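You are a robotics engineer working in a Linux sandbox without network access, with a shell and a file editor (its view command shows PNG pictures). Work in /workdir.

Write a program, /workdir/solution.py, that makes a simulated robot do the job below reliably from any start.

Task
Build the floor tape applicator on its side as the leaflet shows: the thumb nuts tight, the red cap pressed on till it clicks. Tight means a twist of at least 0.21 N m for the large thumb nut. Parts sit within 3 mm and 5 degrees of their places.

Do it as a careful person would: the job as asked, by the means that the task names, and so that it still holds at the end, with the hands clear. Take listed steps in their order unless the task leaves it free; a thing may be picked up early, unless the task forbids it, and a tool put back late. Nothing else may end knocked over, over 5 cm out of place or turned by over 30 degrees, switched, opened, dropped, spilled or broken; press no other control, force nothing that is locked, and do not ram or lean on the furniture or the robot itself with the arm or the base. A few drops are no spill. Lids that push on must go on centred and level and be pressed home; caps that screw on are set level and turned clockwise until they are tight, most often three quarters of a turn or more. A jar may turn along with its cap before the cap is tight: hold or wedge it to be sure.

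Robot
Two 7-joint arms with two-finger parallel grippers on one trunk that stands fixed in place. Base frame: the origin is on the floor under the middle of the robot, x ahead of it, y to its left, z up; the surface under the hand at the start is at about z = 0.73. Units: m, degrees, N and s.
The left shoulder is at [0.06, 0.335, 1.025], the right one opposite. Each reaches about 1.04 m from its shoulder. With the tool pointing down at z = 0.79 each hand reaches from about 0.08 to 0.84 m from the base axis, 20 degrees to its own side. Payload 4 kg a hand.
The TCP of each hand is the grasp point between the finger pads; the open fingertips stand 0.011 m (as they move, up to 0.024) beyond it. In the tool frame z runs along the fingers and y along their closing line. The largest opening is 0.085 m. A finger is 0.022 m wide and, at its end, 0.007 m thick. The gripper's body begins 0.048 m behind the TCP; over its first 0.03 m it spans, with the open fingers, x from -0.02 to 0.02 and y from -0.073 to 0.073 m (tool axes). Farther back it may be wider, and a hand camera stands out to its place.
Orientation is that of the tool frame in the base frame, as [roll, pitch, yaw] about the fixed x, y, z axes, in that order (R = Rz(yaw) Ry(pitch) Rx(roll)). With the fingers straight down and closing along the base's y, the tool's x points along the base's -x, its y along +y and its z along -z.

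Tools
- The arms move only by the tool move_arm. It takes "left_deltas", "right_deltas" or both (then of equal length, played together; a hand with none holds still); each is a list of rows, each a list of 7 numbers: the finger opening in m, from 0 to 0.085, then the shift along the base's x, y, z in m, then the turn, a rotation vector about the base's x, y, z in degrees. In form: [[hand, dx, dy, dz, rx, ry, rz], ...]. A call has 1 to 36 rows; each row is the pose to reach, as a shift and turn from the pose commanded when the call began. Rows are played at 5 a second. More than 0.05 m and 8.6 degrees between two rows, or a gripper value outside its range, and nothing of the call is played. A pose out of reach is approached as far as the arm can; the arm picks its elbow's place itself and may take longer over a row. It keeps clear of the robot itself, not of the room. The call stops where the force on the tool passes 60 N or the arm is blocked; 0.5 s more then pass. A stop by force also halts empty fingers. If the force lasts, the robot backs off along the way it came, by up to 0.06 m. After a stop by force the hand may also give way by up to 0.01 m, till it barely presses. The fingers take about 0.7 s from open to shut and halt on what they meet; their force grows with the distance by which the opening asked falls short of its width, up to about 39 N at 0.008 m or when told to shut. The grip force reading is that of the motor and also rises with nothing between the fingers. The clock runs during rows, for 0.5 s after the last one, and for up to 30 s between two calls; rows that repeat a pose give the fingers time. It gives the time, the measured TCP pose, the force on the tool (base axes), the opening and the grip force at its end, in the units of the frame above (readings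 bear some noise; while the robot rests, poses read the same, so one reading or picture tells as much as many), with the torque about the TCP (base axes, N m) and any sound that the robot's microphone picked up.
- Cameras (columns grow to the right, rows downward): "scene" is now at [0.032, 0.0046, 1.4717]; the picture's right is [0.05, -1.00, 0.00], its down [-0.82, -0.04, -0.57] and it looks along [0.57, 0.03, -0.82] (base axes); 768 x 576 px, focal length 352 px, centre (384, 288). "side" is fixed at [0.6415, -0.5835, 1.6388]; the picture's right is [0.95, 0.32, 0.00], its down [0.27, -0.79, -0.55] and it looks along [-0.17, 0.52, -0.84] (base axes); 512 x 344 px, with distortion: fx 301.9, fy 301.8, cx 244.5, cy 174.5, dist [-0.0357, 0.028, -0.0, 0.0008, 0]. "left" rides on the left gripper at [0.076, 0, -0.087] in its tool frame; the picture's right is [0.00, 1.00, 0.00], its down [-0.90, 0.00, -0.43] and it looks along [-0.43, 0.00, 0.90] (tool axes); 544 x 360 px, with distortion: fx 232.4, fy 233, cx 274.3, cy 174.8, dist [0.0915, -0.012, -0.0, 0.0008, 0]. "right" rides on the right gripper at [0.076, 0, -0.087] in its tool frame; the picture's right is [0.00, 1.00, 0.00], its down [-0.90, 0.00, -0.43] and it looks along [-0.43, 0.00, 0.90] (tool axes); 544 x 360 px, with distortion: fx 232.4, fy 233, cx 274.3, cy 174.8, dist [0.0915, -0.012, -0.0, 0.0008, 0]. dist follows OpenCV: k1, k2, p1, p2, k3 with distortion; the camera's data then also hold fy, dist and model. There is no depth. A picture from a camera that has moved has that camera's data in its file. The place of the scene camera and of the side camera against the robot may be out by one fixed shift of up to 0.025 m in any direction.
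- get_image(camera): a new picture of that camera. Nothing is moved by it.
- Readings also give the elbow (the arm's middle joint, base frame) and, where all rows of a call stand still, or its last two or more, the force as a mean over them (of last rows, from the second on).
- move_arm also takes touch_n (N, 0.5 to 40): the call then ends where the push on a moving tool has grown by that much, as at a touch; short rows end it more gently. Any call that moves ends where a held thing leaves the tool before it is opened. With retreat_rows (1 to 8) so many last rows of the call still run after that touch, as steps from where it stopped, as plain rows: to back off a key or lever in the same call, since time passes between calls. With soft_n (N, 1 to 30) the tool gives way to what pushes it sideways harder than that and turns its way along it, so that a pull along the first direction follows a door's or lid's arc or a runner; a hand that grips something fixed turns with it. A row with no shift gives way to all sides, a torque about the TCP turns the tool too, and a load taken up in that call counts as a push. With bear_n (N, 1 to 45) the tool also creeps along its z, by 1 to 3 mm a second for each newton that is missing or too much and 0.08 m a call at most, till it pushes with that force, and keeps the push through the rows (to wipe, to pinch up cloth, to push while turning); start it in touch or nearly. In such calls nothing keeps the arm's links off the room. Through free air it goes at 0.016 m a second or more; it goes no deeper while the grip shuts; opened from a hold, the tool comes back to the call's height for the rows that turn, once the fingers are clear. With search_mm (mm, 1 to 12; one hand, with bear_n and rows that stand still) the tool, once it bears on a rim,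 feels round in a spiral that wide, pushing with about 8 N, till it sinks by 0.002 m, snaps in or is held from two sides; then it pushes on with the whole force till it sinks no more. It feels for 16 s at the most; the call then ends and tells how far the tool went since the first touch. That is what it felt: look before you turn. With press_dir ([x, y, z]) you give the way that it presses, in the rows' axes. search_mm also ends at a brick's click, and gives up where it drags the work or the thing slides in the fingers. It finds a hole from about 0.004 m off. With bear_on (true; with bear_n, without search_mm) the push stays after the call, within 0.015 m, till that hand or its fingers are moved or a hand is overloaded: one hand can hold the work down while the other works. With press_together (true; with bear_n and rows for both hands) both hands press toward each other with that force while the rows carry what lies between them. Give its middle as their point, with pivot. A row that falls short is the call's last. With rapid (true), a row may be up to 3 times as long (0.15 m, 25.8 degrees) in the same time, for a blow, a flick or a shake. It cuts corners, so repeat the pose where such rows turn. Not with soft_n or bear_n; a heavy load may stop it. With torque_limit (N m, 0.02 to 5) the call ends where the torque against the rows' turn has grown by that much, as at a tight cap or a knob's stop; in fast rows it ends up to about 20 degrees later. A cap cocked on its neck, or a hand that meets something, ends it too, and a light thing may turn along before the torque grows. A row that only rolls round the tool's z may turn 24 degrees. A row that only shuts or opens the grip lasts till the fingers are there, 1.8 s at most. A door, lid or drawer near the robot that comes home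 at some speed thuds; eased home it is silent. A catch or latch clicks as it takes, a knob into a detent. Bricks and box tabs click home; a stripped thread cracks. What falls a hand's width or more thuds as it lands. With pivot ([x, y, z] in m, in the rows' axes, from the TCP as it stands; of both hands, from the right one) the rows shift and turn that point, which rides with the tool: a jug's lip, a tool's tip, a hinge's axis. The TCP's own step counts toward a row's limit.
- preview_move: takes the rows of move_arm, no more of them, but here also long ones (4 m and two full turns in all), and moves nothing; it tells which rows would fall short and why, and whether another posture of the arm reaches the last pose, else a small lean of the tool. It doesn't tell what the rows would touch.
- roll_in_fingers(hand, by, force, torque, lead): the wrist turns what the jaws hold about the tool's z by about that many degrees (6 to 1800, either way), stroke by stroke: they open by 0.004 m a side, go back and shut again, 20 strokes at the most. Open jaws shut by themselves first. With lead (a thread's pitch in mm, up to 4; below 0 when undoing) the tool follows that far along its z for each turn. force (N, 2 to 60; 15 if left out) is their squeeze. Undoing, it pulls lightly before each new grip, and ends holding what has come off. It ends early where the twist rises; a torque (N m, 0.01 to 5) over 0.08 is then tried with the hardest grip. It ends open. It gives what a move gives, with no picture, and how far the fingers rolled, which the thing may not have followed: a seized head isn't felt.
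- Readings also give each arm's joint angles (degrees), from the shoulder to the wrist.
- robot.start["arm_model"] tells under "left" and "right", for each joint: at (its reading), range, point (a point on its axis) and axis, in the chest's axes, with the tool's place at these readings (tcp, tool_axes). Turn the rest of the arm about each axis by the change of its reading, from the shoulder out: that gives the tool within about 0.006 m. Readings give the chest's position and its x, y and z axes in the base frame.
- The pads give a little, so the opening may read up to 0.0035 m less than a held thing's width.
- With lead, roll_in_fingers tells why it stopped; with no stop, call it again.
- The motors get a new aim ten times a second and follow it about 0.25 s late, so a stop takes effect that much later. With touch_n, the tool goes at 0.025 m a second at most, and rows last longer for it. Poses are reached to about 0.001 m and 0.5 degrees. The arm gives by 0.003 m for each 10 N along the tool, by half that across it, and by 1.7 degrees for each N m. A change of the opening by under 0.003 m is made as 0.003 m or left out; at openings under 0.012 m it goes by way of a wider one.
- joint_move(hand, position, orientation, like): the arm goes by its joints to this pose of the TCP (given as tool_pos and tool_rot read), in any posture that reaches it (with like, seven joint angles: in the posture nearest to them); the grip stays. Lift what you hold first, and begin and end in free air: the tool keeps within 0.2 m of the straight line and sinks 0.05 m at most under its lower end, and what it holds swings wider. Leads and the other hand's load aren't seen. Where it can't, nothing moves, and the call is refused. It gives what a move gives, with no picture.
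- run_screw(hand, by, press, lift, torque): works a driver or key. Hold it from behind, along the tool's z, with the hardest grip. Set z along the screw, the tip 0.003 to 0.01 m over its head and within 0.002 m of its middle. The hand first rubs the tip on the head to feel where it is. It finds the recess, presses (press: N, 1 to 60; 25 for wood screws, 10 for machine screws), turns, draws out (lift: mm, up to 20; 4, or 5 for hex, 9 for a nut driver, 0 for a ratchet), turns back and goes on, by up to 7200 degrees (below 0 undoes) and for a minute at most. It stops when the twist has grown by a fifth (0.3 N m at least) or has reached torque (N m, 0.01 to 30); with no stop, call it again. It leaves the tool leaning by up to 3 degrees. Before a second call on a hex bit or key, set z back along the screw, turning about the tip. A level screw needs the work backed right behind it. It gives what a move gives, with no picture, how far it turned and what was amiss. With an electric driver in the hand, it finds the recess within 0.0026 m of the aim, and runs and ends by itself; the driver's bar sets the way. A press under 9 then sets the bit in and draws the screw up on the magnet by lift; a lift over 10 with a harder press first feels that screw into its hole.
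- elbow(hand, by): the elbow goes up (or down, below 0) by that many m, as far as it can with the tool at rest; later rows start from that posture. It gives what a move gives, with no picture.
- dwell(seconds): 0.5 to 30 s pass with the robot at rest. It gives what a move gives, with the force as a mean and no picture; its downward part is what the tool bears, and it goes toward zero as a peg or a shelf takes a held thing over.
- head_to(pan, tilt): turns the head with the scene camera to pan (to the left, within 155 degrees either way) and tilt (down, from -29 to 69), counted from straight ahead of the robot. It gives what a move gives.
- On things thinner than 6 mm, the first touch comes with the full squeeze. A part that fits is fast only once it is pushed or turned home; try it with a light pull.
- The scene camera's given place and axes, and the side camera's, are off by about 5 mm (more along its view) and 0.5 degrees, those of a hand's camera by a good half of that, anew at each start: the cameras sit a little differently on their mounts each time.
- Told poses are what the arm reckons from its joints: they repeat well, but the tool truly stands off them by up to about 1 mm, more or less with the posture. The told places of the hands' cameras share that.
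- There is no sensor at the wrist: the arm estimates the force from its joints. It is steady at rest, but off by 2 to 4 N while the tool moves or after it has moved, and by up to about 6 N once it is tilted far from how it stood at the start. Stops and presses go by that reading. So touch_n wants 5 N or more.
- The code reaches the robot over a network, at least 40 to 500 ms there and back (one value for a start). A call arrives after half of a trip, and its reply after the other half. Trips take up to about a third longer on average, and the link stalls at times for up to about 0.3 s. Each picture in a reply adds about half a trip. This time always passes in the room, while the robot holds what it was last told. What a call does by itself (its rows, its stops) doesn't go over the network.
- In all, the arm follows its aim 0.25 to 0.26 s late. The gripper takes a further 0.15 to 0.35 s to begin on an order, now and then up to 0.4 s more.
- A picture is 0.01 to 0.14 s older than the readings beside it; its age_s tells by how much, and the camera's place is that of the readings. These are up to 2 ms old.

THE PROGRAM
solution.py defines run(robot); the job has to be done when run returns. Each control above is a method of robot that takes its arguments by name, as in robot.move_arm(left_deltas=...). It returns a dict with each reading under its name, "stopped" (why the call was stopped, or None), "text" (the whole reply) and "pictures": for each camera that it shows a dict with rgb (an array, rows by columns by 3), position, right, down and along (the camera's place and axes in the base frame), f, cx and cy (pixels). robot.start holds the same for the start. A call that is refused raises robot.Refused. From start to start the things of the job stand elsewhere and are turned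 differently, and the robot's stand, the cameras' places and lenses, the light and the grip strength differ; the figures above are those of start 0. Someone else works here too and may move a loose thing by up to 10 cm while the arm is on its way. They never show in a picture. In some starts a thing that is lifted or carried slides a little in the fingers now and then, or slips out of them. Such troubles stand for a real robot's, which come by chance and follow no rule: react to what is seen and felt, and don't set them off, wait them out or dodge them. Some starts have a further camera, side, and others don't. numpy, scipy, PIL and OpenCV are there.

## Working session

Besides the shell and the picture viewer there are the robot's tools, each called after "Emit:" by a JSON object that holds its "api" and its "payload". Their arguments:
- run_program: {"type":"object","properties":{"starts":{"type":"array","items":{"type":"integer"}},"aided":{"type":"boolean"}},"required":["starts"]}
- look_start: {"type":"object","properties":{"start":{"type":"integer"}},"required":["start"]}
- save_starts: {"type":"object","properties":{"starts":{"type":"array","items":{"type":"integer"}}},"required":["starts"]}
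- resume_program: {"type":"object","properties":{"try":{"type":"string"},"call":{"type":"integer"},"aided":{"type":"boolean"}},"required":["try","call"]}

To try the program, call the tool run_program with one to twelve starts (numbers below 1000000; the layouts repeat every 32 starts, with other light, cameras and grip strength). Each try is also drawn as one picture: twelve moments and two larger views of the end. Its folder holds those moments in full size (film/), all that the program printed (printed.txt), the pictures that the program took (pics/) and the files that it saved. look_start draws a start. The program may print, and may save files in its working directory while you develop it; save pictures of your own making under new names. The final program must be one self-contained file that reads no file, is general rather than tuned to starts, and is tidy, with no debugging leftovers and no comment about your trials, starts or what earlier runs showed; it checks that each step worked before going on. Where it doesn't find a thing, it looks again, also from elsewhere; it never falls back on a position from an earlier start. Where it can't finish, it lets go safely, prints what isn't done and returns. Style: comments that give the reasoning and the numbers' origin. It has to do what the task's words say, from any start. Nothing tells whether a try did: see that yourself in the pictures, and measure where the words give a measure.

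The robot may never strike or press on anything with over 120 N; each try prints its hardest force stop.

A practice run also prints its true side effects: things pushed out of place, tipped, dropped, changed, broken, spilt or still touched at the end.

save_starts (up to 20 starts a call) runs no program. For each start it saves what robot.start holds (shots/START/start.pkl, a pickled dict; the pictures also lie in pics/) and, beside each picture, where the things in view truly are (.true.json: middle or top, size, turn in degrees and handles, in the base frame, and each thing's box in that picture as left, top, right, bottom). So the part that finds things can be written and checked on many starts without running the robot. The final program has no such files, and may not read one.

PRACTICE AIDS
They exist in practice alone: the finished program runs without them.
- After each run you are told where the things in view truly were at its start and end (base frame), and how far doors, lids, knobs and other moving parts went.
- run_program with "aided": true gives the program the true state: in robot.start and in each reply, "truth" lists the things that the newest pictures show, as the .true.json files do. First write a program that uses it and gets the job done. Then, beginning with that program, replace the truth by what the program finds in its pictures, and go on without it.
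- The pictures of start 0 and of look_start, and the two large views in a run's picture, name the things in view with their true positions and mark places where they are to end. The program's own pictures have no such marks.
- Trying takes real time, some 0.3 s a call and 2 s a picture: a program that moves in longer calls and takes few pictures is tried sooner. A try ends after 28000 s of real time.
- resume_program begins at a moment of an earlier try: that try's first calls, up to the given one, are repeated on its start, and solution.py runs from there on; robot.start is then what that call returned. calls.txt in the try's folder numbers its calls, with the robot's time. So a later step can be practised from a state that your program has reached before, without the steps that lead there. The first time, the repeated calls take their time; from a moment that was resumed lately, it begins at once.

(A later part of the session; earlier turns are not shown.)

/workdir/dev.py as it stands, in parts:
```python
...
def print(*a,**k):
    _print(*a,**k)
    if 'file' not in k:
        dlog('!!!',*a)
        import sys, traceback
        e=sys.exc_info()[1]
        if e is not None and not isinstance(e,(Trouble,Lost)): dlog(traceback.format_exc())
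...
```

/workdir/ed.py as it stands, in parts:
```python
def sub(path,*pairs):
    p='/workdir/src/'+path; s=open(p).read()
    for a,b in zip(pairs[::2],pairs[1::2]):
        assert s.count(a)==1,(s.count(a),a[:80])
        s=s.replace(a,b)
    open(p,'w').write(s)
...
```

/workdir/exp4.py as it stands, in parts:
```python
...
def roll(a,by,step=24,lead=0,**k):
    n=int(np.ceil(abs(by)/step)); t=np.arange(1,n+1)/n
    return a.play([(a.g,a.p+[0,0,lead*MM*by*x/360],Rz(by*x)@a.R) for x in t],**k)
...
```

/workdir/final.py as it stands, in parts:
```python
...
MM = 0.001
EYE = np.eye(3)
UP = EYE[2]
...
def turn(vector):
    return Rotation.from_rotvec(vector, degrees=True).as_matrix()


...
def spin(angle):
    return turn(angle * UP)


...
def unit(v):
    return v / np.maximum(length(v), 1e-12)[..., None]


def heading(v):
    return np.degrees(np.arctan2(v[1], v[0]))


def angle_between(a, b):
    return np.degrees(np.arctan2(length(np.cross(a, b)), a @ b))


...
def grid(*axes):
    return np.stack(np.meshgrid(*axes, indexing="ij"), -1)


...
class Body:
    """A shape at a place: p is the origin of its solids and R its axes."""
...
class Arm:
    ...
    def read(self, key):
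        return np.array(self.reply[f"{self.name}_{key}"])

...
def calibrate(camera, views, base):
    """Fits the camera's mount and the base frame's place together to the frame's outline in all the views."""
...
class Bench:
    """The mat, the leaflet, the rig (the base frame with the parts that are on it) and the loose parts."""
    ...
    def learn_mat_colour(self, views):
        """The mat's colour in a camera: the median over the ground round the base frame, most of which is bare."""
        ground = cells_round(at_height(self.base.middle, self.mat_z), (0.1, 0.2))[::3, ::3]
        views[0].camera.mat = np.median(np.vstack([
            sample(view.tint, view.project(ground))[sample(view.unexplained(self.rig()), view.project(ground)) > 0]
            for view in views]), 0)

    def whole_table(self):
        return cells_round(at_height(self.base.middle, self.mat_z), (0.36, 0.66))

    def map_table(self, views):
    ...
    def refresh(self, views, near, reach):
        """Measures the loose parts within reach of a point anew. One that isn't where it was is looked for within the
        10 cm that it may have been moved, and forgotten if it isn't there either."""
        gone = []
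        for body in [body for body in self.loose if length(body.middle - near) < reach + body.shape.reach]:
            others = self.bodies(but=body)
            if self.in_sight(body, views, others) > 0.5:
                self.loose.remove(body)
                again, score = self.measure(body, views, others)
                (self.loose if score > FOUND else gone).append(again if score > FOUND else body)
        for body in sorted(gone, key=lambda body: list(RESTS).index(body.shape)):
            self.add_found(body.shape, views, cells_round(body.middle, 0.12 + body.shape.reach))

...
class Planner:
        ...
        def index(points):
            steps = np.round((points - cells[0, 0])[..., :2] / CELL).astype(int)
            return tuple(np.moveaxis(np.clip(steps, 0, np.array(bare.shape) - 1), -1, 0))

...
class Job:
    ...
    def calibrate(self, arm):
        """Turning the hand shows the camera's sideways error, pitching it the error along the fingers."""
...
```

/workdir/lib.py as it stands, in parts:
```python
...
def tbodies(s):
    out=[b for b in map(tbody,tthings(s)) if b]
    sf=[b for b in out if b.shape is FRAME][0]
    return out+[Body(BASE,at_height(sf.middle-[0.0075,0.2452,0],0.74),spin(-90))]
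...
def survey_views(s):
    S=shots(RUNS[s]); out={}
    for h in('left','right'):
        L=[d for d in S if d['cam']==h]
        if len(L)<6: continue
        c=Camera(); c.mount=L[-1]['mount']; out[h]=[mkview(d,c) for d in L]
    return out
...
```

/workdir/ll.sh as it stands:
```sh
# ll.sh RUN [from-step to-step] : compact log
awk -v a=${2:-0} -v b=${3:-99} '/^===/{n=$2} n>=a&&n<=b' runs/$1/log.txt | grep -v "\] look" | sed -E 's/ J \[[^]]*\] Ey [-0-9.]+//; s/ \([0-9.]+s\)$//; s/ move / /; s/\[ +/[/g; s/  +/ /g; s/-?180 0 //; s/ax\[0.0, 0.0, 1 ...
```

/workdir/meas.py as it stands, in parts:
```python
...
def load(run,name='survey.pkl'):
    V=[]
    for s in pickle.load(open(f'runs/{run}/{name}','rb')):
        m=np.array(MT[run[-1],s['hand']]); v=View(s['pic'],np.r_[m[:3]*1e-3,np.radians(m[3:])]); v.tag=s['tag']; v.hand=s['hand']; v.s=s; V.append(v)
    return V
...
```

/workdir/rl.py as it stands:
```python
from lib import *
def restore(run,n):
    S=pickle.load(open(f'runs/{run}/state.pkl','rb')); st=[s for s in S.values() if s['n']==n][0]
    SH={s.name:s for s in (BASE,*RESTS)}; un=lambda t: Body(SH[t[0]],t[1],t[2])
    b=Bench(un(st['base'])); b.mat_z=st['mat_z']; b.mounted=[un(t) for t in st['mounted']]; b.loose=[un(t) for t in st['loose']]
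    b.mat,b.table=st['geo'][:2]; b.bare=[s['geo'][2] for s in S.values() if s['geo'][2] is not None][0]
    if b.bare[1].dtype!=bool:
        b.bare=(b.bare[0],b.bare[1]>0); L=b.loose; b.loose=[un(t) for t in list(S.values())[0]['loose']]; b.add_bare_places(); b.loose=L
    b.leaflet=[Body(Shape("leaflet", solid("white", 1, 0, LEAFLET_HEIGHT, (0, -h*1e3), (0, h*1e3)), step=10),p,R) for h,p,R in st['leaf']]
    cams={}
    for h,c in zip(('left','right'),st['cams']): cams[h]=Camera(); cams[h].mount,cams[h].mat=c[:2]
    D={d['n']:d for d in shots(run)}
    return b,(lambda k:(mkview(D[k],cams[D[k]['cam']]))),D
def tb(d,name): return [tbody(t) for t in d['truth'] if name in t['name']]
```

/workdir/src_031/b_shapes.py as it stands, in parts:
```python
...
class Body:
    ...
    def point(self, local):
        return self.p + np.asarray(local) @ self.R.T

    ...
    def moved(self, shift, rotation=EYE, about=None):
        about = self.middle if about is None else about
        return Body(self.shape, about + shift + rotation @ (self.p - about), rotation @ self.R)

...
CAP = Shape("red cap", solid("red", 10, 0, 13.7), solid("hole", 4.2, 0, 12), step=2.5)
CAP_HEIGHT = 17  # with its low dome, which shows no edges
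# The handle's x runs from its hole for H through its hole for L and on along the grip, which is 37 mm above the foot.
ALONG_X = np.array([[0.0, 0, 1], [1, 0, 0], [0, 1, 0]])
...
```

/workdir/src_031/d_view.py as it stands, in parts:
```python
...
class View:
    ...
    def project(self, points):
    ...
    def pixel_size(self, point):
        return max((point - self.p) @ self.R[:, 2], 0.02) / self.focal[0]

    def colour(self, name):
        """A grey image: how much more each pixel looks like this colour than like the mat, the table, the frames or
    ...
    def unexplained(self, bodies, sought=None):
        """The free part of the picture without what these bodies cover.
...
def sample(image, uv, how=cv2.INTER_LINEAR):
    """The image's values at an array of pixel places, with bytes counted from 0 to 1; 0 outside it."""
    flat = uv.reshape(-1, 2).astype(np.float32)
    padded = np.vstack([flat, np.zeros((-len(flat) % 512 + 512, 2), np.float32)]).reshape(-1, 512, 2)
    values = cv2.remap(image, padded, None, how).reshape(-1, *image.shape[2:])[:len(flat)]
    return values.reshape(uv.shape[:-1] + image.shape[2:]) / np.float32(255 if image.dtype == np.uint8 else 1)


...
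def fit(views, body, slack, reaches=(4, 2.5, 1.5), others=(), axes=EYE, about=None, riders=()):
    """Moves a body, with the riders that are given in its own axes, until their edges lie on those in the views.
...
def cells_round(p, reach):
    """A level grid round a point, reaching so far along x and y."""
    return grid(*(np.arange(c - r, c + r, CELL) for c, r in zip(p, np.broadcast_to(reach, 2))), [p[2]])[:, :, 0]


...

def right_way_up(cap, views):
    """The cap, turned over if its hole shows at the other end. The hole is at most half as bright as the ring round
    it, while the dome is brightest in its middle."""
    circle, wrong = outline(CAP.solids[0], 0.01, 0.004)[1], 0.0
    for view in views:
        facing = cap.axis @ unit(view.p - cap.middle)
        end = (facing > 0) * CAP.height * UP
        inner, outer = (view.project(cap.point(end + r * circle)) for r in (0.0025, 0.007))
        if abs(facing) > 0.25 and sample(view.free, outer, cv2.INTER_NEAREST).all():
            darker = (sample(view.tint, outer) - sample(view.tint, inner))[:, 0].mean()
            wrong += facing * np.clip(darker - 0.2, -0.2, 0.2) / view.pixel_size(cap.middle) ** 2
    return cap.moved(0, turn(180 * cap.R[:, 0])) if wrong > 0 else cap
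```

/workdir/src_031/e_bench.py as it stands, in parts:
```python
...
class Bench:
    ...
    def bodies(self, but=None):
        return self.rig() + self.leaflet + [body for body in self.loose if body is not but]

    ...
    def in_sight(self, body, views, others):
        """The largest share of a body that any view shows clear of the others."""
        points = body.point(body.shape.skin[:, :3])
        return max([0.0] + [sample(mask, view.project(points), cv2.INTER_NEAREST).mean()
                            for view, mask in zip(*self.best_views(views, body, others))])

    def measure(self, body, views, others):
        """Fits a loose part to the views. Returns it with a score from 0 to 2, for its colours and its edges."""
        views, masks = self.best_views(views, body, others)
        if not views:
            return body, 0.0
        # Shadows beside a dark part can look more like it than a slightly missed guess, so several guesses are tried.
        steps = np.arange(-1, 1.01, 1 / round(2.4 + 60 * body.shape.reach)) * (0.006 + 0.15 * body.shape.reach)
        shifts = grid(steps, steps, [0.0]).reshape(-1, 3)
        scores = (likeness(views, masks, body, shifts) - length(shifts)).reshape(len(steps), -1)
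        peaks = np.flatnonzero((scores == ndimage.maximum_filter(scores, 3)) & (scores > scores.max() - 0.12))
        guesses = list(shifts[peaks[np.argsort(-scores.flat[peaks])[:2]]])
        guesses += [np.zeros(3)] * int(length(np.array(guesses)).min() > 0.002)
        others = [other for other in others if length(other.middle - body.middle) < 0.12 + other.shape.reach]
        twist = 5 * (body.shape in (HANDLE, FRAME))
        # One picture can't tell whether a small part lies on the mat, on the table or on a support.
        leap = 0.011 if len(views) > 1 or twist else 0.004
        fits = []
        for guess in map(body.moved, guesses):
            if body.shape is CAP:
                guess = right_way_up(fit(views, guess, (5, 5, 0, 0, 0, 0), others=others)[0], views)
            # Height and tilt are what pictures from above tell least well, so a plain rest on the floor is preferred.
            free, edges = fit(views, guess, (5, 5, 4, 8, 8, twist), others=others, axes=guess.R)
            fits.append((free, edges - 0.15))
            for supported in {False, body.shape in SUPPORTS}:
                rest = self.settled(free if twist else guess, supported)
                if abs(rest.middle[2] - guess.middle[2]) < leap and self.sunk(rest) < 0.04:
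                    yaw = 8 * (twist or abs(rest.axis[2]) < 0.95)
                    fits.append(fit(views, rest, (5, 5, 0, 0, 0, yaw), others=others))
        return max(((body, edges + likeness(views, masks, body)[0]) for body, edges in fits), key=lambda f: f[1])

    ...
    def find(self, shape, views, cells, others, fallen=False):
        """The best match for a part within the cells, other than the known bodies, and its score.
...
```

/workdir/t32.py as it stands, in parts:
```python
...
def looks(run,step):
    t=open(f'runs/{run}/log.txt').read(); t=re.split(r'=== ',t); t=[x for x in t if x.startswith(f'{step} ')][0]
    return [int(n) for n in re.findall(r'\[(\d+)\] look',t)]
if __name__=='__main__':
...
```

View /workdir/v/a.png

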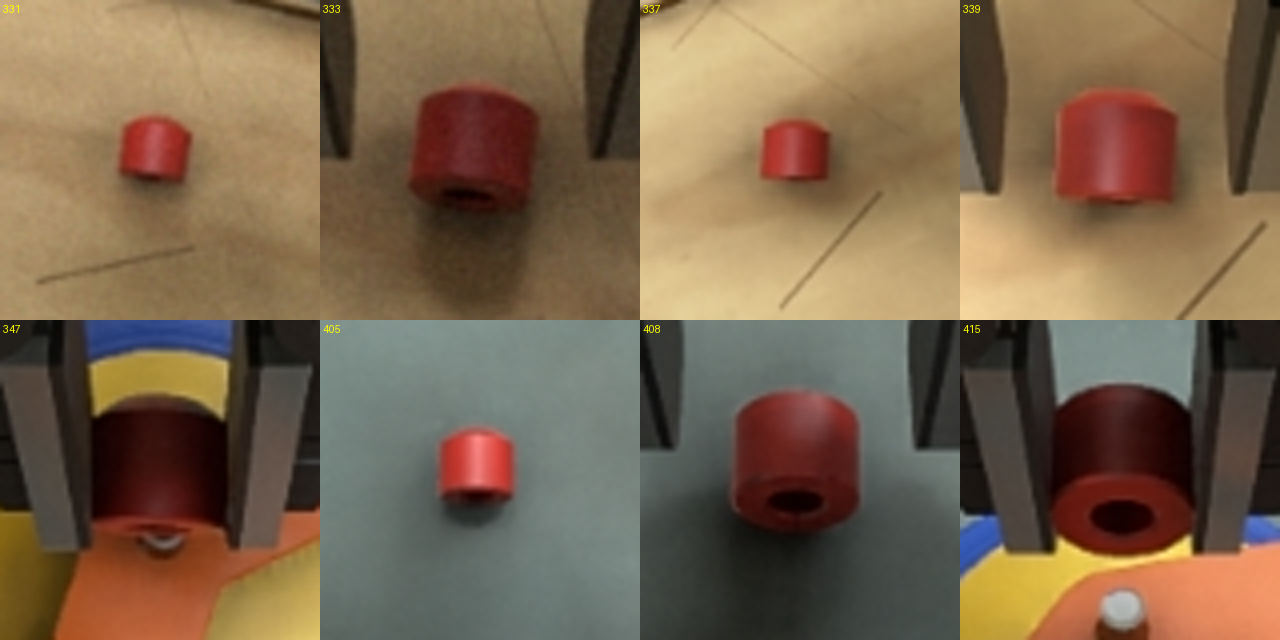

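```bash
cd /workdir && export OMP_NUM_THREADS=1 && cat > x.py <<'EOF'
from ed import *
s=open('src/d_view.py').read(); i=s.index('def right_way_up')
open('src/d_view.py','w').write(s[:i]+'''def cap_as_seen(cap, views, others):
    """The cap in the turn that best explains its outline and its hole.

    It is about as tall as it is wide, so a fit of its edges would settle for any turn that it began with.
    """
    circle = np.array([spin(angle)[:, 0] for angle in range(0, 360, 15)])
    skin = np.vstack([(radius * circle + height * UP) * MM for radius, height in CAP_PROFILE])
    ways = [cap.R, cap.R @ turn([180, 0, 0]), EYE, turn([180, 0, 0]), *(turn(90 * way) for way in circle)]
    trials = [cap.moved(0, R @ cap.R.T) for R in ways]
    plain = np.column_stack([circle[:, :2], np.ones(len(circle))])  # what a shift and a blur do to an outline
    scores = np.zeros(len(trials))
    for view in views:
        size = view.pixel_size(cap.middle)
        uv = view.project(cap.middle) + grid(*[np.linspace(-0.02, 0.02, 101) / size] * 2)
        patches = ndimage.label(ndimage.binary_opening(sample(view.colour("red"), uv) > 0.5, iterations=2))[0]
        red = uv[patches == 1 + np.bincount(patches.ravel(), minlength=2)[1:].argmax()]
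        whole = len(red) and sample(view.unexplained(others, cap), view.project(cap.point(skin))).mean() > 0.9
        for i, trial in enumerate(trials):
            score = 0.0
            if whole:
                # A convex outline is told by how far it reaches in each direction.
                miss = (red @ circle[:, :2].T).max(0) - (view.project(trial.point(skin)) @ circle[:, :2].T).max(0)
                score -= (miss - plain @ np.linalg.pinv(plain) @ miss).std() * size / MM
            # The hole is at most half as bright as the ring round it, while the dome is brightest in its middle.
            facing = trial.axis @ unit(view.p - trial.middle)
            inner, outer = (view.project(trial.point((facing > 0) * CAP.height * UP + radius * circle))
                            for radius in (0.0025, 0.007))
            if abs(facing) > 0.2 and sample(view.free, outer, cv2.INTER_NEAREST).all():
                darker = (sample(view.tint, outer) - sample(view.tint, inner))[:, 0].mean()
                score -= 2 * facing * np.clip(darker - 0.2, -0.2 * (facing < 0), 0.3)
            scores[i] += score / size
    return trials[scores.argmax()]
''')
sub('b_shapes.py','CAP_HEIGHT = 17  # with its low dome, which shows no edges','CAP_HEIGHT = 17  # with its low dome, which shows no edges\nCAP_PROFILE = ((10, 0), (10, 13.7), (6, 16.2), (0, CAP_HEIGHT))')
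sub('e_bench.py','right_way_up(fit(views, guess, (5, 5, 0, 0, 0, 0), others=others)[0], views)','cap_as_seen(fit(views, guess, (5, 5, 0, 0, 0, 0), others=others)[0], views, others)')
EOF
python3 x.py && ./build.sh && cat > t45.py <<'EOF'
from rl import *
import sys
for run in sys.argv[1:]:
    b,V,D=restore(run,13); cap=[x for x in b.loose if x.shape is CAP][0]; others=b.bodies(but=cap)
    S=pickle.load(open(f'runs/{run}/state.pkl','rb')); c13=[c for c,s in S.items() if s['n']==13][0]; c0=min(S)
    ns=[n for n in D if n<=c0 and D[n]['cam']!='scene']+[n for n in D if n>c13][:2]
    T=[t for n in ns if D[n]['truth'] for t in D[n]['truth'] if 'cap' in t['name']]
    print(run,(cap.middle*1e3).round(),T and (T[-1]['tilt'],T[-1]['yaw']))
    d=lambda c:f"T{angle_between(c.axis,UP):.0f}/{heading(c.axis):.0f}"
    views={n:V(n) for n in ns if D[n]['cam']=='right' or cap.middle[1]>0}
    out=[]
    for n,v in views.items():
        if b.in_sight(cap,[v],others)>0.9 and v.pixel_size(cap.middle)<0.0016:
            c,sc=b.measure(cap,[v],others); out.append(f"{n}({v.pixel_size(cap.middle)*1e3:.1f}):{d(c)} {sc:.1f}")
    print('   ',' '.join(out))
    t0=time.time(); c,sc=b.find(CAP,[v for n,v in views.items() if n<=c0],cells_round(cap.middle,0.1),others); print('    survey',d(c),round(sc,2),(c.middle*1e3).round(),round(time.time()-t0,1))
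EOF
time python3 t45.py 031_start{16,17,18,19,20} 027_start{5,9,10,15}
```

```text
031_start16 [ 754. -385.  738.] []
    43(1.2):T90/-176 1.5 47(1.4):T88/-175 1.4 331(1.2):T74/86 1.1 333(0.7):T89/-173 1.7
    survey T91/-176 0.52 [ 752. -385.  740.] 0.6
031_start17 [ 705. -459.  747.] []
    43(1.2):T6/-148 1.4 45(1.1):T1/128 1.3 47(1.4):T2/164 1.4 378(1.1):T2/-83 1.6 380(0.6):T1/-14 1.7
    survey T5/149 0.25 [ 705. -460.  747.] 0.9
031_start18 [ 699. -243.  743.] []
    41(1.1):T0/172 1.7 43(1.4):T1/-115 1.7 47(1.2):T1/-179 1.7 49(1.5):T1/-166 1.6 330(1.1):T14/25 1.5 333(0.7):T83/29 1.0
    survey T1/-125 0.98 [ 700. -240.  747.] 0.8
031_start19 [ 682. -478.  750.] []
    43(1.1):T4/175 1.6 47(1.3):T3/160 1.5 344(1.0):T2/-7 1.6 346(0.6):T1/-43 1.5
    survey T2/180 0.26 [ 682. -478.  749.] 0.7
031_start20 [ 805. -488.  740.] []
    43(1.2):T86/154 1.5 47(1.4):T94/152 1.4 337(1.2):T86/154 1.4 339(0.7):T83/155 1.3
    survey T88/154 0.22 [ 805. -488.  739.] 0.6
027_start5 [ 711. -395.  748.] []
    Traceback (most recent call last):
  File "/workdir/t45.py", line 16, in <module>
    t0=time.time(); c,sc=b.find(CAP,[v for n,v in views.items() if n<=c0],cells_round(cap.middle,0.1),others); print('    survey',d(c),round(sc,2),(c.middle*1e3).round(),round(time.time()-t0,1))
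                         ~~~~~~^^^^^^^^^^^^^^^^^^^^^^^^^^^^^^^^^^^^^^^^^^^^^^^^^^^^^^^^^^^^^^^^^^^^^^^^^^^^^^
  File "<string>", line 1016, in find
  File "<string>", line 983, in guesses
  File "<string>", line 661, in overhead
AttributeError: 'float' object has no attribute 'astype'

real	0m7.006s
user	0m6.500s
sys	0m0.402s
```

```bash
cd /workdir && export OMP_NUM_THREADS=1 && cat > t46.py <<'EOF'
from rl import *
import sys
ims=[];lab=[]
for spec in sys.argv[1:]:
    run,ns=spec.split(':'); b,V,D=restore(run,13); cap=[x for x in b.loose if x.shape is CAP][0]
    for n in map(int,ns.split(',')):
        v=V(n); size=v.pixel_size(cap.middle); uv=v.project(cap.middle)+grid(*[np.linspace(-0.02,0.02,151)/size]*2)
        im=sample(v.rgb,uv).transpose(1,0,2); m=sample(v.colour('red'),uv).T
        ims.append(np.vstack([im,np.dstack([m*255]*3)]).astype(np.uint8)); lab.append(str(n))
cv2.imwrite('v/a.png',np.hstack(ims)[...,::-1])
EOF
python3 t46.py 031_start16:331,333 031_start18:330,333,41 031_start17:378,380 031_start20:337
```

```text
(no output)
```

View /workdir/v/a.png

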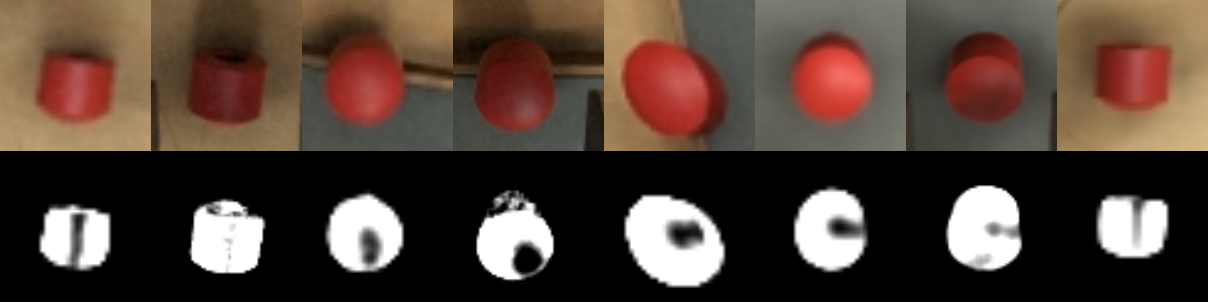

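```bash
cd /workdir && export OMP_NUM_THREADS=1 && cat > x.py <<'EOF'
from ed import *
sub('d_view.py','''        patches = ndimage.label(ndimage.binary_opening(sample(view.colour("red"), uv) > 0.5, iterations=2))[0]
''','''        # Red and blue over green add up to 1.1 on the cap, 0.6 in its highlights and under 0.3 on all else.
        redness = (sample(view.tint, uv) - view.camera.mat)[..., 1:].sum(-1)
        patches = ndimage.label(ndimage.binary_opening(redness > 0.45, iterations=2))[0]
''','''            scores[i] += score / size
''','''            scores[i] += score / size
    if DEBUG: print('      ',(scores[[0,1,2,3,4+scores[4:].argmax()]]*size).round(2), (np.roll(scores[4:],-scores[4:].argmax())[::3]*size).round(2))
''')
EOF
python3 x.py && echo "DEBUG=0" >> src/a_head.py && ./build.sh && sed -i 's/others=b.bodies(but=cap)/others=b.bodies(but=cap); b.loose.remove(cap)/' t45.py && head -20 lib.py && python3 t45.py 031_start{16,17,18,19,20}; ls runs/*/shots*.pkl | cut -d/ -f2 | uniq | tr '\n' ' '
```

```text
import pickle,time,glob,os
exec(''.join(open(f).read() for f in sorted(glob.glob('/workdir/src/[a-g]_*.py'))))
np.set_printoptions(precision=2,suppress=True,linewidth=200)
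from mont import mont
def shots(run): return [d for f in sorted(glob.glob(f'/workdir/runs/{run}/shots*.pkl')) for d in pickle.load(open(f,'rb'))]
def mkview(d,cam=None):
    if cam is None: cam=Camera(); cam.mount=d.get('mount',np.zeros(6))
    v=View(d['pic'],cam,d.get('hand')); v.n=d['n']; return v
def draw(v,bodies,scale=1,box=None):
    im=cv2.resize(v.rgb.clip(0,255).astype(np.uint8),None,fx=scale,fy=scale,interpolation=cv2.INTER_CUBIC)
    for b in bodies:
        for u in (v.project(b.edges(v.p)[:,:3])+0.5)*scale-0.5:
            if 0<=u[0]<im.shape[1]-1 and 0<=u[1]<im.shape[0]-1: im[int(u[1]+.5),int(u[0]+.5)]=(0,255,255)
    if box is not None:
        c=(v.project(box[0])*scale).astype(int); h=box[1]; im=np.pad(im,((h,h),(h,h),(0,0))); c=np.clip(c,0,[im.shape[1]-2*h,im.shape[0]-2*h]); im=im[c[1]:c[1]+2*h,c[0]:c[0]+2*h]
    return im
import json
from tr import truth as _truth
NAMES={'applicator wheel':WHEEL,'axle spacer':SPACER,'pressure roller':PRESSURE,'guide roller':GUIDE,'spool disc':DISC,'blue court tape roll':TAPE,'spool hub':HUB,'applicator handle':HANDLE,'side frame':FRAME,'steel washer':WASHER,'large thumb nut':NUT,'spool cap':CAP}
def tbody(t):
031_start16 [ 754. -385.  738.] []
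    43(1.2):T90/-177 1.6 47(1.4):T90/-175 1.5 331(1.2):T90/-175 1.4 333(0.7):T90/-173 1.7
    survey T90/-177 1.51 [ 752. -385.  741.] 0.7
031_start17 [ 705. -459.  747.] []
    43(1.2):T0/0 1.6 45(1.1):T0/0 1.4 47(1.4):T0/0 1.6 378(1.1):T0/0 1.7 380(0.6):T0/0 1.8
    survey T0/0 1.58 [ 705. -460.  747.] 1.0
031_start18 [ 699. -243.  743.] []
    41(1.1):T0/-150 1.6 43(1.4):T1/-115 1.7 47(1.2):T1/-179 1.7 49(1.5):T1/-166 1.6 330(1.1):T10/0 1.5 333(0.7):T20/-1 1.6
    survey T1/-125 1.56 [ 700. -240.  747.] 0.9
031_start19 [ 682. -478.  750.] []
    43(1.1):T0/-157 1.8 47(1.3):T0/-157 1.6 344(1.0):T0/174 1.7 346(0.6):T0/174 1.6
    survey T2/180 1.44 [ 682. -478.  749.] 0.7
031_start20 [ 805. -488.  740.] []
    43(1.2):T90/155 1.6 47(1.4):T90/151 1.6 337(1.2):T90/153 1.5 339(0.7):T83/155 1.3
    survey T90/154 1.5 [ 805. -488.  740.] 0.7
007_start9 008_start13 008_start2 008_start4 009_start13 010_start13 011_start1 011_start10 011_start11 011_start14 011_start2 011_start3 011_start4 011_start5 011_start6 011_start7 011_start8 011_start9 012_start8 012_start9 013_start0 014_start0 016_start0 017_start0 018_start0 019_start0 020_start0 022_start1 022_start13 024_start3 025_start13 028_start12 029_start12 030_start7 031_start16 031_start17 031_start18 031_start19 031_start20 
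```

```bash
cd /workdir && export OMP_NUM_THREADS=1 && cat > t47.py <<'EOF'
from rl import *
b,V,D=restore('031_start20',13); cap=[x for x in b.loose if x.shape is CAP][0]; b.loose.remove(cap)
d=lambda c:f"T{angle_between(c.axis,UP):.0f}/{heading(c.axis):.0f} {(c.middle*1e3).round()}"
c0=Body(CAP,np.array([587,-237.6,740.3])*MM)
for n in (405,408): c,s=b.measure(c0,[V(n)],b.bodies()); print(n,d(c),s)
ns=[n for n in D if 435<n<580]; print(ns)
import re
L=open('runs/031_start20/log.txt').read().split('\n'); seen=[]
for l in L:
    m=re.match(r'\[(\d+)\] look',l)
    if m: seen.append(int(m[1]))
    if 'add_found' in l and 'red cap' in l and seen[-1]>400:
        c,s=b.find(CAP,[V(n) for n in seen[-3:]],cells_round(np.array([0.59,-0.11,0.74]),0.1),b.bodies(),True); print(seen[-3:],d(c),round(s,2),l[30:90])
V9=survey_views(9); B=tbodies(9); be=Bench(calibrate(V9['left'][0].camera,V9['left'][:5],B[-1])[0])
for h in V9: be.learn_mat_colour(V9[h][:5])
views=sum(V9.values(),[]); be.map_table(views); c,s=be.find(CAP,views,be.whole_table(),be.bodies()); print(9,d(c),s)
for v in views:
    if be.in_sight(c,[v],[])>0.9: print(round(v.pixel_size(c.middle)*1e3,1),d(be.measure(Body(CAP,c.middle-CAP.middle),[v],[])[0]))
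EOF
python3 t47.py; ./ll.sh 031_start17 14 14 | grep -v "# track" | awk '{print}' | cut -c1-140 | sed -n 18,75p
```

```text
405 T90/-103 [ 587. -237.  750.] 1.334625044504921
408 T90/-105 [ 587. -237.  750.] 1.6579013392039255
[436, 439, 442, 445, 448, 452, 455, 458, 468, 470, 473, 477, 480, 484, 488, 491, 494, 505, 507, 510, 514, 517, 520, 524, 527, 530, 540, 542, 545, 549, 552, 556, 561, 564, 573, 575]
[442, 445, 448] T153/138 [ 593. -117.  822.] 1.57 ed cap [ 593.1 -116.7  821.8] ax[-0.33, 0.31, -0.89]', '')) 
[477, 480, 484] T148/125 [ 591. -118.  822.] 1.45 ed cap [ 590.6 -118.1  821.9] ax[-0.32, 0.45, -0.84]', '')) 
[514, 517, 520] T143/107 [ 589. -118.  822.] 1.35 ed cap [ 589.4 -118.3  821.8] ax[-0.17, 0.57, -0.8]', '')) (
[549, 552, 556] T87/-95 [ 595. -146.  816.] 0.96 ed cap [ 595.  -146.7  815.9] ax[-1.0, 0.02, 0.08]', '')) (4
9 T180/-90 [ 680. -419.  739.] 1.6343988227159563
1.2 T180/-90 [ 680. -419.  739.]
1.3 T180/-90 [ 679. -419.  739.]
[424] t690.3 r [490.1 -0.1 870.6] [-30] F [-0.1 0.3 1.7] Tz -0.04 g 28.8 22.5 {'bear_n': 7, 'press_dir': [0, 0, -1], 'search_mm': 3} stopped
[425] t691.3 r [490.2 0. 872.9] [-30] F [-1.3 0.7 1.5] Tz -0.06 g 28.8 23.0 
[426] t692.9 r [490.3 0.3 870.8] [-30] F [-0.9 -0.5 4.6] Tz 0.06 g 28.8 22.8 {'touch_n': 6} 
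[427] t694.7 r [490.2 0.4 870.8] [-30] F [-0.2 0.6 0.8] Tz 0.05 g 37.1 0.0 
[428] t695.5 r [490.2 0.5 897.3] [-30] F [0.7 0.6 1.3] Tz -0.01 g 37.1 0.0 
 # on_stud 1.22
 # look_at_seat (True, array([-0. , -0.1, 7.7]), '')
[430] t696.8 r [490.2 0.4 899.5] [-30] F [0.6 -0.1 1. ] Tz -0.11 g 37.1 0.1 
[431] t700.4 r [489.6 0.2 898.9] [73] F [0.7 0.4 1.7] Tz -0.03 g 41.0 0.1 
[432] t703.8 r [488.9 -0.8 899.2] [168] F [-0.9 1.5 2.1] Tz 0.0 g 41.0 0.0 
[433] t705.6 r elbo [489. -0.3 899.6] [168] F [1. 1.6 1. ] Tz 0.0 g 41.0 0.0 {'by': 0.3} 
[435] t708.5 r [489.5 0.7 862. ] [168] F [-0.9 0.3 2. ] Tz 0.08 g 41.0 0.0 {'touch_n': 10} 
[436] t709.9 r [489.5 0.7 862.5] [168] F [-0.9 0.1 2.8] Tz 0.07 g 29.5 22.9 
[437] t716.6 r [489.6 1.3 862.3] [-92] F [0.2 0.8 -0.9] Tz -0.05 g 29.5 22.9 {'torque_limit': 0.24} 
[438] t718.8 r [490. 1.4 863.3] [-92] F [-1.8 0.4 0.7] Tz 0.05 g 40.7 0.0 
[439] t723.2 r [489.9 1.2 864.6] [168] F [0.3 1.1 1.1] Tz 0.0 g 40.7 0.1 
[441] t724.4 r [488.7 2.3 863. ] [168] F [-2.1 1.8 2.2] Tz -0.09 g 40.7 0.1 {'touch_n': 10} 
[442] t726.0 r [488.4 1.7 862.7] [168] F [-0.6 2.1 3.3] Tz 0.06 g 29.5 23.0 
[443] t732.0 r [489.5 0.4 861.9] [-93] F [3. -1.1 0.9] Tz 0.1 g 29.5 22.7 {'torque_limit': 0.24} 
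[444] t733.4 r [488.5 2. 861.9] [-92] F [-0.8 -0.3 1.3] Tz 0.0 g 41.8 0.0 
[445] t738.3 r [489.5 1.6 863.2] [168] F [0. 1.1 1.7] Tz 0.02 g 41.8 0.1 
[447] t739.5 r [489.6 1.5 863.4] [168] F [0.1 0.9 1.8] Tz 0.01 g 41.8 0.2 {'touch_n': 10} 
[448] t740.9 r [489.5 1.3 863.5] [168] F [-0.7 0.2 2.3] Tz -0.06 g 29.2 22.6 
[449] t748.9 r [489.5 1.8 862.8] [-92] F [0. -0.4 1.6] Tz 0.11 g 29.2 22.1 {'torque_limit': 0.24} 
[450] t750.3 r [489.5 1.5 862.6] [-92] F [0.2 0.5 1. ] Tz 0.02 g 41.0 0.1 
[451] t755.1 r [489.4 2.2 863.4] [168] F [-0.4 1.1 2. ] Tz 0.0 g 41.0 0.1 
[453] t756.4 r [489.6 1.9 863.4] [168] F [-0.2 0.7 1.4] Tz 0.01 g 41.0 0.1 {'touch_n': 10} 
[454] t757.8 r [489.3 1.7 863.5] [168] F [-1.2 -1.1 0.9] Tz -0.02 g 29.9 22.9 
[455] t764.2 r [489.6 1.6 863. ] [-92] F [0.2 0.5 2.3] Tz -0.01 g 29.9 22.7 {'torque_limit': 0.24} 
[456] t765.6 r [489.6 1.6 863. ] [-92] F [-0.2 0.4 2.1] Tz 0.01 g 40.7 0.1 
[457] t770.5 r [489.3 1.9 863.5] [168] F [-1. 1.5 1. ] Tz 0.04 g 40.7 0.0 
[459] t771.6 r [489.3 1.9 863.5] [168] F [-1.3 1.2 0.9] Tz 0.03 g 40.7 0.0 {'touch_n': 10} 
[460] t773.0 r [489.4 1.7 863.2] [168] F [-1.6 0.2 1.5] Tz 0.0 g 29.5 22.8 
[461] t779.0 r [489.6 1.5 862.5] [-92] F [-0.4 0.7 1.2] Tz 0.01 g 29.5 23.3 {'torque_limit': 0.24} 
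[462] t780.4 r [489.5 1.5 862.4] [-92] F [-0.4 0.2 0.9] Tz 0.02 g 40.7 0.1 
[463] t785.5 r [490. 1.4 863.2] [168] F [-0.5 0.7 1.7] Tz -0.01 g 40.7 0.0 
[465] t786.6 r [490. 1.5 863.3] [168] F [-0.2 0.1 1.7] Tz -0.01 g 40.7 0.1 {'touch_n': 10} 
[466] t788.2 r [489.5 1.4 863.3] [168] F [0.5 -0.5 2.2] Tz 0.05 g 29.2 22.7 
[467] t794.2 r [489.5 1.8 862.6] [-92] F [0. 0.5 0.6] Tz -0.04 g 29.2 22.5 {'torque_limit': 0.24} 
[468] t795.6 r [489.5 1.8 862.7] [-92] F [0.3 0.7 0.5] Tz -0.05 g 41.0 0.0 
[469] t800.6 r [489.8 1.4 862.9] [168] F [-0.7 1.3 0.9] Tz -0.07 g 41.0 0.0 
[471] t801.8 r [489.9 1.4 863.1] [168] F [-0.5 1.9 0.9] Tz -0.09 g 41.0 0.0 {'touch_n': 10} 
[472] t803.2 r [489.9 1.3 863.1] [168] F [-0.8 2.1 1.2] Tz -0.08 g 29.9 23.0 
[473] t807.2 r [489.2 1.1 862.8] [85] F [0.1 -0.4 1.3] Tz -0.09 g 29.9 22.5 {'torque_limit': 0.24} stopped in row 10 (right hand): the torqu
[474] t808.5 r [489.1 1.1 862.8] [82] F [-0.7 0.2 -0.4] Tz -0.09 g 29.9 22.5 
[475] t809.7 r [489.1 1.1 862.8] [79] F [-0.3 0.3 2. ] Tz -0.03 g 29.9 22.6 
[476] t810.9 r [489.1 1.1 862.8] [76] F [-0.4 0. 0.9] Tz 0.13 g 29.9 22.7 
[477] t812.1 r [489. 1.1 862.8] [73] F [-1.1 0.7 2.4] Tz 0.12 g 29.9 22.4 
[478] t813.3 r [489. 1.1 862.7] [70] F [-1.6 0.3 1.2] Tz 0.08 g 29.9 22.6 
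[479] t814.5 r [489. 1.2 862.7] [66] F [0.2 0.5 1.9] Tz -0.01 g 29.9 23.1 
[480] t815.7 r [489. 1.2 862.7] [64] F [0. 1.4 2.2] Tz 0.11 g 29.9 22.9 
[481] t816.9 r [488.9 1.2 862.7] [61] F [-0.7 0.7 0.4] Tz 0.1 g 29.9 22.9 
 # takes_twist (np.float64(-0.0), False)
[482] t822.3 r [489.2 2.3 862.2] [-66] F [1.1 0. 2.4] Tz 0.02 g 29.9 22.8 {'torque_limit': 0.24} stopped in row 15 (right hand): the torque 
[483] t823.7 r [489.2 2.3 862.2] [-66] F [1.1 0.2 2.5] Tz 0.04 g 40.7 0.1 
[484] t828.4 r [488.7 2.7 863.4] [168] F [0.2 0.9 0.3] Tz 0.05 g 40.7 0.2 
[486] t829.5 r [489.1 2.5 863.7] [167] F [0.1 0.8 0.7] Tz 0.11 g 40.7 0.1 {'touch_n': 10} 
[487] t831.3 r [489.1 2. 863.7] [167] F [-0.6 -0.5 2.3] Tz 0.01 g 29.9 22.8 
```

```bash
cd /workdir && cat > nutlog.py <<'EOF'
import sys,re
for run in sys.argv[1:]:
    on=False; out=''
    for l in open(f'runs/{run}/log.txt'):
        if l.startswith('==='):
            on='nut' in l
            if on: out+='\n'+run+l[3:20]+'\n'
        if not on: continue
        if l.startswith('!!!'): out+=' !!'+l[-14:-1]+'\n'
        if 'takes_twist' in l: out+='{'+re.search(r'64\(([-0-9.]+)\), (np\.)?(\w)',l).expand(r'z\1 \3')+'}\n'
        m=re.match(r'\[\d+\] t\S+ \w move \[(.*?)\] \[(.*?)\] F \[(.*?)\] Tz (\S+) g (\S+) (\S+)',l)
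        if 'track' in l: yaw=l.split(']')[1].split()[0]
        if m:
            y=int(m[2].split()[2])
            if "'touch_n': 10" in l and float(m[5])>38: out+=f' |{float(yaw):.0f}|'; held=1
            elif 'torque_limit' in l: out+=f' >{y}{"S" if "stopped" in l else ""}({float(m[4])*100:.0f},g{m[5]}) '; last=1; continue
            elif float(m[6])>15 and globals().get('last'): out+=f'{float(m[4])*100:.0f} '; continue
            last=0
    print(out)
EOF
python3 nutlog.py 031_start17
```

```text
031_start17 14 thumb nut A c
 |-90| >-92(-5,g29.5)  |-91| >-93(10,g29.5)  |-91| >-92(11,g29.2)  |-91| >-92(-1,g29.9)  |-91| >-92(1,g29.5)  |-91| >-92(-4,g29.2)  |-91| >85S(-9,g29.9) -9 -3 13 12 8 -1 11 10 {z-0.0 F}
 >-66S(2,g29.9)  |-91| >-93(15,g29.5)  |-91| >16S(-23,g28.8) 19 25 33 27 40 37 22 23 25 9 10 9 3 17 {z0.01 F}
 >-85(24,g29.2)  |-91| >149S(-4,g29.5) 31 17 21 11 13 6 -1 17 {z0.02 F}
 >-84(-3,g29.2)  |-91| >152S(-11,g29.2) 37 21 22 15 23 20 10 -2 20 25 40 20 28 9 7 19 7 -3 {z0.01 F}
 >-91(27,g29.5)  |-91| >147S(-11,g29.5) 20 24 25 18 7 -1 -1 21 {z0.01 F}
 >99S(-35,g29.2) 9 27 28 34 24 29 16 20 21 9 -4 21 29 28 32 23 17 -2 11 9 1 {z0.01 F}
 >-83(-1,g29.2)  |-91| >151S(-8,g29.2) 33 18 18 20 5 15 14 -2 {z0.01 F}
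 >-92(13,g29.5)  |-91| >152S(-11,g29.2) 32 25 19 24 7 9 7 3 {z0.0 F}
 >-92(24,g29.5)  |-92| >164S(-27,g29.5) 14 12 24 16 31 20 29 20 16 12 16 -1 8 30 41 20 18 24 19 17 8 7 0 26 {z0.0 F}
 >-87(25,g28.8)  |-92| >163S(-30,g29.5) -6 22 17 29 28 23 19 21 16 13 -2 -5 {z-0.0 F}
 >-92(25,g29.5)  !!n't get tight
 |-92| >150S(-9,g29.2) 25 35 22 24 19 14 4 -6 25 30 24 13 15 13 20 9 7 9 10 22 20 20 18 17 {z-0.02 F}
 >20S(-21,g29.9) 14 11 6 6 1 22 33 24 22 27 23 2 8 10 6 19 39 21 19 21 14 11 8 -1 {z-0.02 F}
 >-68S(-17,g29.5)  |-93| >149S(-6,g29.2) 12 22 31 19 9 15 16 17 32 39 27 20 13 13 10 9 7 13 28 33 23 26 26 10 {z0.0 F}
 >-84(-7,g29.5)  |-93| >149S(0,g29.2) 31 24 31 12 19 5 14 5 20 27 21 20 22 16 12 16 2 -6 {z0.01 F}
 >48S(-21,g29.9) 21 12 12 2 18 29 32 29 39 22 18 15 9 10 2 27 42 35 17 25 26 22 12 12 {z0.01 F}
 >-41S(-23,g29.9)  |-93| >148S(-4,g29.2) 28 30 22 18 14 4 6 0 {z0.01 F}
 >-85(8,g29.2)  |-93| >164S(-23,g29.5) -3 12 18 30 33 29 27 24 13 27 18 12 -3 20 13 34 19 14 21 5 16 8 4 24 {z0.01 F}
 >80S(-24,g29.9) 17 14 15 11 15 2 31 35 29 19 27 14 16 11 5 17 40 29 19 17 25 25 18 16 {z0.01 F}
 >-91(42,g29.2)  |-94| >118S(-7,g29.2) 41 20 22 17 14 17 14 2 12 {z0.02 F}
 >-88(12,g29.2)  |-94| >148S(-4,g29.2) 25 34 24 22 21 15 12 -4 24 41 39 35 {z0.01 T}

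031_start17 15 thumb nut P c
 |-95| >-109(0,g29.2)  |-95| >-109(5,g29.9)  |-95| >-109(-10,g29.5)  |-95| >-109(12,g29.2)  |-95| >-109(0,g29.9)  |-95| >-109(5,g29.5)  |-95| >-109(4,g29.2)  |-95| >-109(4,g29.9)  |-95| >60S(-22,g28.8) 23 24 28 26 40 27 21 20 12 30 11 9 5 37 40 26 32 24 24 24 20 8 -2 22 {z0.01 F}
 >-101(20,g28.8)  |-95| >134S(-18,g29.5) 40 32 29 16 12 11 7 22 34 38 26 24 25 20 18 8 -1 16 32 23 29 24 22 27 {z0.02 F}
 >-108(28,g29.5)  |-96| >136S(-4,g29.2) 41 31 24 25 14 4 14 15 22 37 38 26 25 24 18 9 6 10 18 39 38 22 16 34 {z0.02 F}
 >-105(47,g29.2)  |-96| >136S(1,g29.2) 38 26 31 27 22 20 7 8 28 48 27 27 35 30 19 14 12 8 31 37 27 26 23 18 {z0.02 F}
 >41S(-9,g29.5) 29 23 24 21 11 13 4 22 43 27 27 28 15 23 16 9 -2 27 35 32 33 30 25 29 {z0.02 F}
 >-100(9,g29.2)  |-96| >136S(10,g29.2) 30 29 34 16 19 15 13 4 20 18 30 33 17 18 18 17 5 3 19 44 44 26 {z0.02 T}

031_start17 16 thumb nut H c
 |-96| >-98(11,g28.8)  |-97| >-97(3,g29.5)  |-98| >-98(-3,g29.5)  |-98| >-98(-3,g29.2)  |-99| >-98(0,g29.9)  |-99| >-98(-1,g29.5)  |-99| >-98(3,g29.2)  |-99| >-98(7,g29.9)  |-99| >48S(-25,g28.8) 31 31 35 32 29 17 16 26 19 8 5 5 26 40 31 18 15 11 10 11 10 7 {z0.0 F}
 >-97(24,g29.9)  |-99| >156S(-11,g29.2) 18 21 24 3 14 6 2 2 {z0.0 F}
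 >-98(9,g29.9)  |-99| >159S(-10,g29.2) 32 26 12 34 13 -1 7 4 -15 {z0.0 F}
 >-98(17,g29.9)  |-99| >158S(3,g29.2) 36 3 21 10 23 18 -2 3 {z0.01 F}
 >-96(22,g29.9)  |-99| >156S(3,g29.2) 24 18 10 17 12 13 12 11 -4 {z0.01 F}
 >-90(19,g29.5)  |-100| >153S(-5,g29.2) 25 11 15 26 11 11 6 -13 {z0.01 F}
 >117S(-19,g29.5) 25 6 22 -2 11 -19 23 38 {z0.01 F}
 >-28S(-11,g29.2) 26 26 21 18 -8 6 17 7 {z0.01 F}
 >-91(35,g29.5)  |-100| >-98(28,g29.9)  |-100| >-98(39,g29.9)  !!n't get tight
 |-101| >151S(-3,g29.2) 41 33 23 21 2 17 8 -4 {z-0.0 F}
 >-92(21,g29.5)  |-101| >150S(4,g29.2) 22 23 23 29 8 8 14 -12 30 34 38 11 7 13 26 25 0 14 36 31 24 37 38 {z-0.01 T}
 !!tor is built.
```

```bash
cd /workdir && for r in 027_start5 028_start12 029_start12 030_start7 031_start16 031_start17 031_start18 031_start19 031_start20; do echo $r $(ls -l --time-style=+%H:%M runs/$r/solution.py runs/$r/log.txt runs/$r/film.png | awk '{print $6}') $(ls -ltr --time-style=+%H:%M runs/$r/pics 2>/dev/null| awk 'NR==2{print $6} END{print $6, NR}'); done; for s in 16 17 18 19 20; do grep -o "([0-9.]*s)$" runs/031_start$s/log.txt | tr -d '()s' | awk '{s+=$1} END{print s}'; done; python3 nutlog.py 031_start16 031_start18 031_start19 031_start20 | sed -E 's/ \|-?[0-9]+\| >-?[0-9]+\(-?[0-9]+,g[0-9.]+\) /./g'
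```

```text
027_start5 00:00 17:46 16:26 0
028_start12 00:00 22:38 21:23 00:00 00:00 319
029_start12 00:00 22:57 22:44 00:00 00:00 63
030_start7 00:00 23:16 23:00 00:00 00:00 37
031_start16 00:00 00:44 23:19 00:00 00:00 321
031_start17 00:00 02:44 23:19 00:00 00:00 367
031_start18 00:00 00:53 23:19 00:00 00:00 291
031_start19 00:00 00:50 23:19 00:00 00:00 301
031_start20 00:00 01:05 23:19 00:00 00:00 385
104.7
113.5
92.1
92.5
158.5

031_start16 14 thumb nut A c
... |-89| >-27S(22,g29.9) .... |-89| >56S(-12,g29.3) 33 43 42 35 66 57 {z0.09 T}

031_start16 15 thumb nut P c
.. |-87| >-76S(9,g29.9) ..... |-86| >68S(9,g29.3) 67 49 51 44 {z0.13 T}

031_start16 16 thumb nut H c
.... |-86| >120S(18,g29.6) 17 16 10 3 12 14 13 10 {z0.07 F}
 >-84(11,g29.6) ... |-86| >74S(-13,g28.7) 35 33 32 48 46 47 {z0.08 T}
 !!tor is built.


031_start18 14 thumb nut A c
.. |-91| >30S(8,g29.6) 13 8 10 6 3 10 -4 -4 {z0.01 F}
 >-4S(2,g29.6) 6 7 -3 8 -6 -4 -2 -8 {z0.01 F}
 >-47S(0,g29.6)  |-91| >144S(11,g29.6) 17 9 13 1 5 7 0 2 {z0.0 F}
 >-21S(7,g29.6) 13 10 1 -1 -2 -4 1 2 {z0.0 F}
 >-75(14,g29.6)  |-91| >54S(1,g29.6) 6 10 5 9 2 3 8 3 {z0.0 F}
 >18S(1,g29.6) 1 8 1 11 7 9 2 5 {z0.0 F}
 >-27S(3,g29.6) . |-91| >127S(3,g29.6) 9 2 4 6 7 5 6 3 {z-0.02 F}
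 >-77(1,g29.6) . |-91| >20S(-10,g30.0) 23 25 26 23 17 14 21 18 8 27 24 20 38 41 29 {z-0.02 T}

031_start18 15 thumb nut P c
........ |-90| >5S(-20,g29.6) 34 26 28 21 19 14 28 48 46 43 {z-0.01 T}

031_start18 16 thumb nut H c
... |-90| >100S(3,g29.6) 4 10 3 2 3 6 7 9 {z0.0 F}
 >-84(9,g29.6) .... |-90| >60S(5,g29.2) 48 32 26 18 17 22 16 -3 30 43 36 {z0.01 T}
 !!tor is built.


031_start19 14 thumb nut A c
.. |-89| >114S(-15,g29.9) -23 -1 -16 -21 -19 -28 -2 -14 {z-0.12 F}
 >-90(-4,g29.9) . |-89| >148S(-29,g29.6) -14 -8 -34 -7 -13 -29 -11 -5 {z-0.16 F}
 >90S(-26,g29.6) -17 -7 -21 -24 -16 -23 -17 -41 {z-0.16 F}
 >-52S(-17,g29.2)  |-89| >95S(-32,g29.6) -19 1 -16 -13 -21 -8 -14 -24 {z-0.17 F}
 >-58S(-21,g29.6) .. |-90| >34S(-30,g29.2) 2 -2 -5 18 11 20 27 {z-0.18 T}

031_start19 15 thumb nut P c
... |-89| >121S(6,g29.2) -28 -36 -14 -10 -8 -20 -16 -9 {z-0.18 F}
 >95S(-24,g29.2) -20 -18 -34 -38 -14 -11 -6 -36 {z-0.18 F}
 >-99(-23,g29.2) .... |-88| >68S(-52,g28.9) 9 -14 22 20 16 6 8 26 2 -4 -14 -7 31 34 {z-0.17 T}

031_start19 16 thumb nut H c
... |-90| >153S(-33,g29.2) -23 -14 -25 -13 -34 -1 -48 -20 {z-0.18 F}
 >-91(-20,g28.9) .... |-91| >70S(-43,g29.2) -18 17 -7 -1 32 27 33 {z-0.18 T}
 !!tor is built.


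031_start20 14 thumb nut A c
.. |-89| >71S(-5,g29.6) 12 9 0 -1 4 9 -3 5 {z0.02 F}
 >-43S(2,g29.6) ..... |-89| >38S(-11,g29.6) 34 32 19 19 5 9 31 39 38 30 {z0.03 T}

031_start20 15 thumb nut P c
.. |-87| >143S(-2,g29.6) 0 6 9 9 8 12 4 7 {z0.05 F}
 >-111(15,g29.6) ..... |-87| >74S(-16,g29.3) 38 28 31 38 44 37 {z0.04 T}

031_start20 16 thumb nut H c
 |-87| >125S(16,g29.3) 15 5 1 -2 5 2 -4 2 {z0.03 F}
 >-89(18,g29.3) ....... |-88| >70S(-15,g28.9) 33 43 37 51 {z0.03 T}
 !!tor is built.
```

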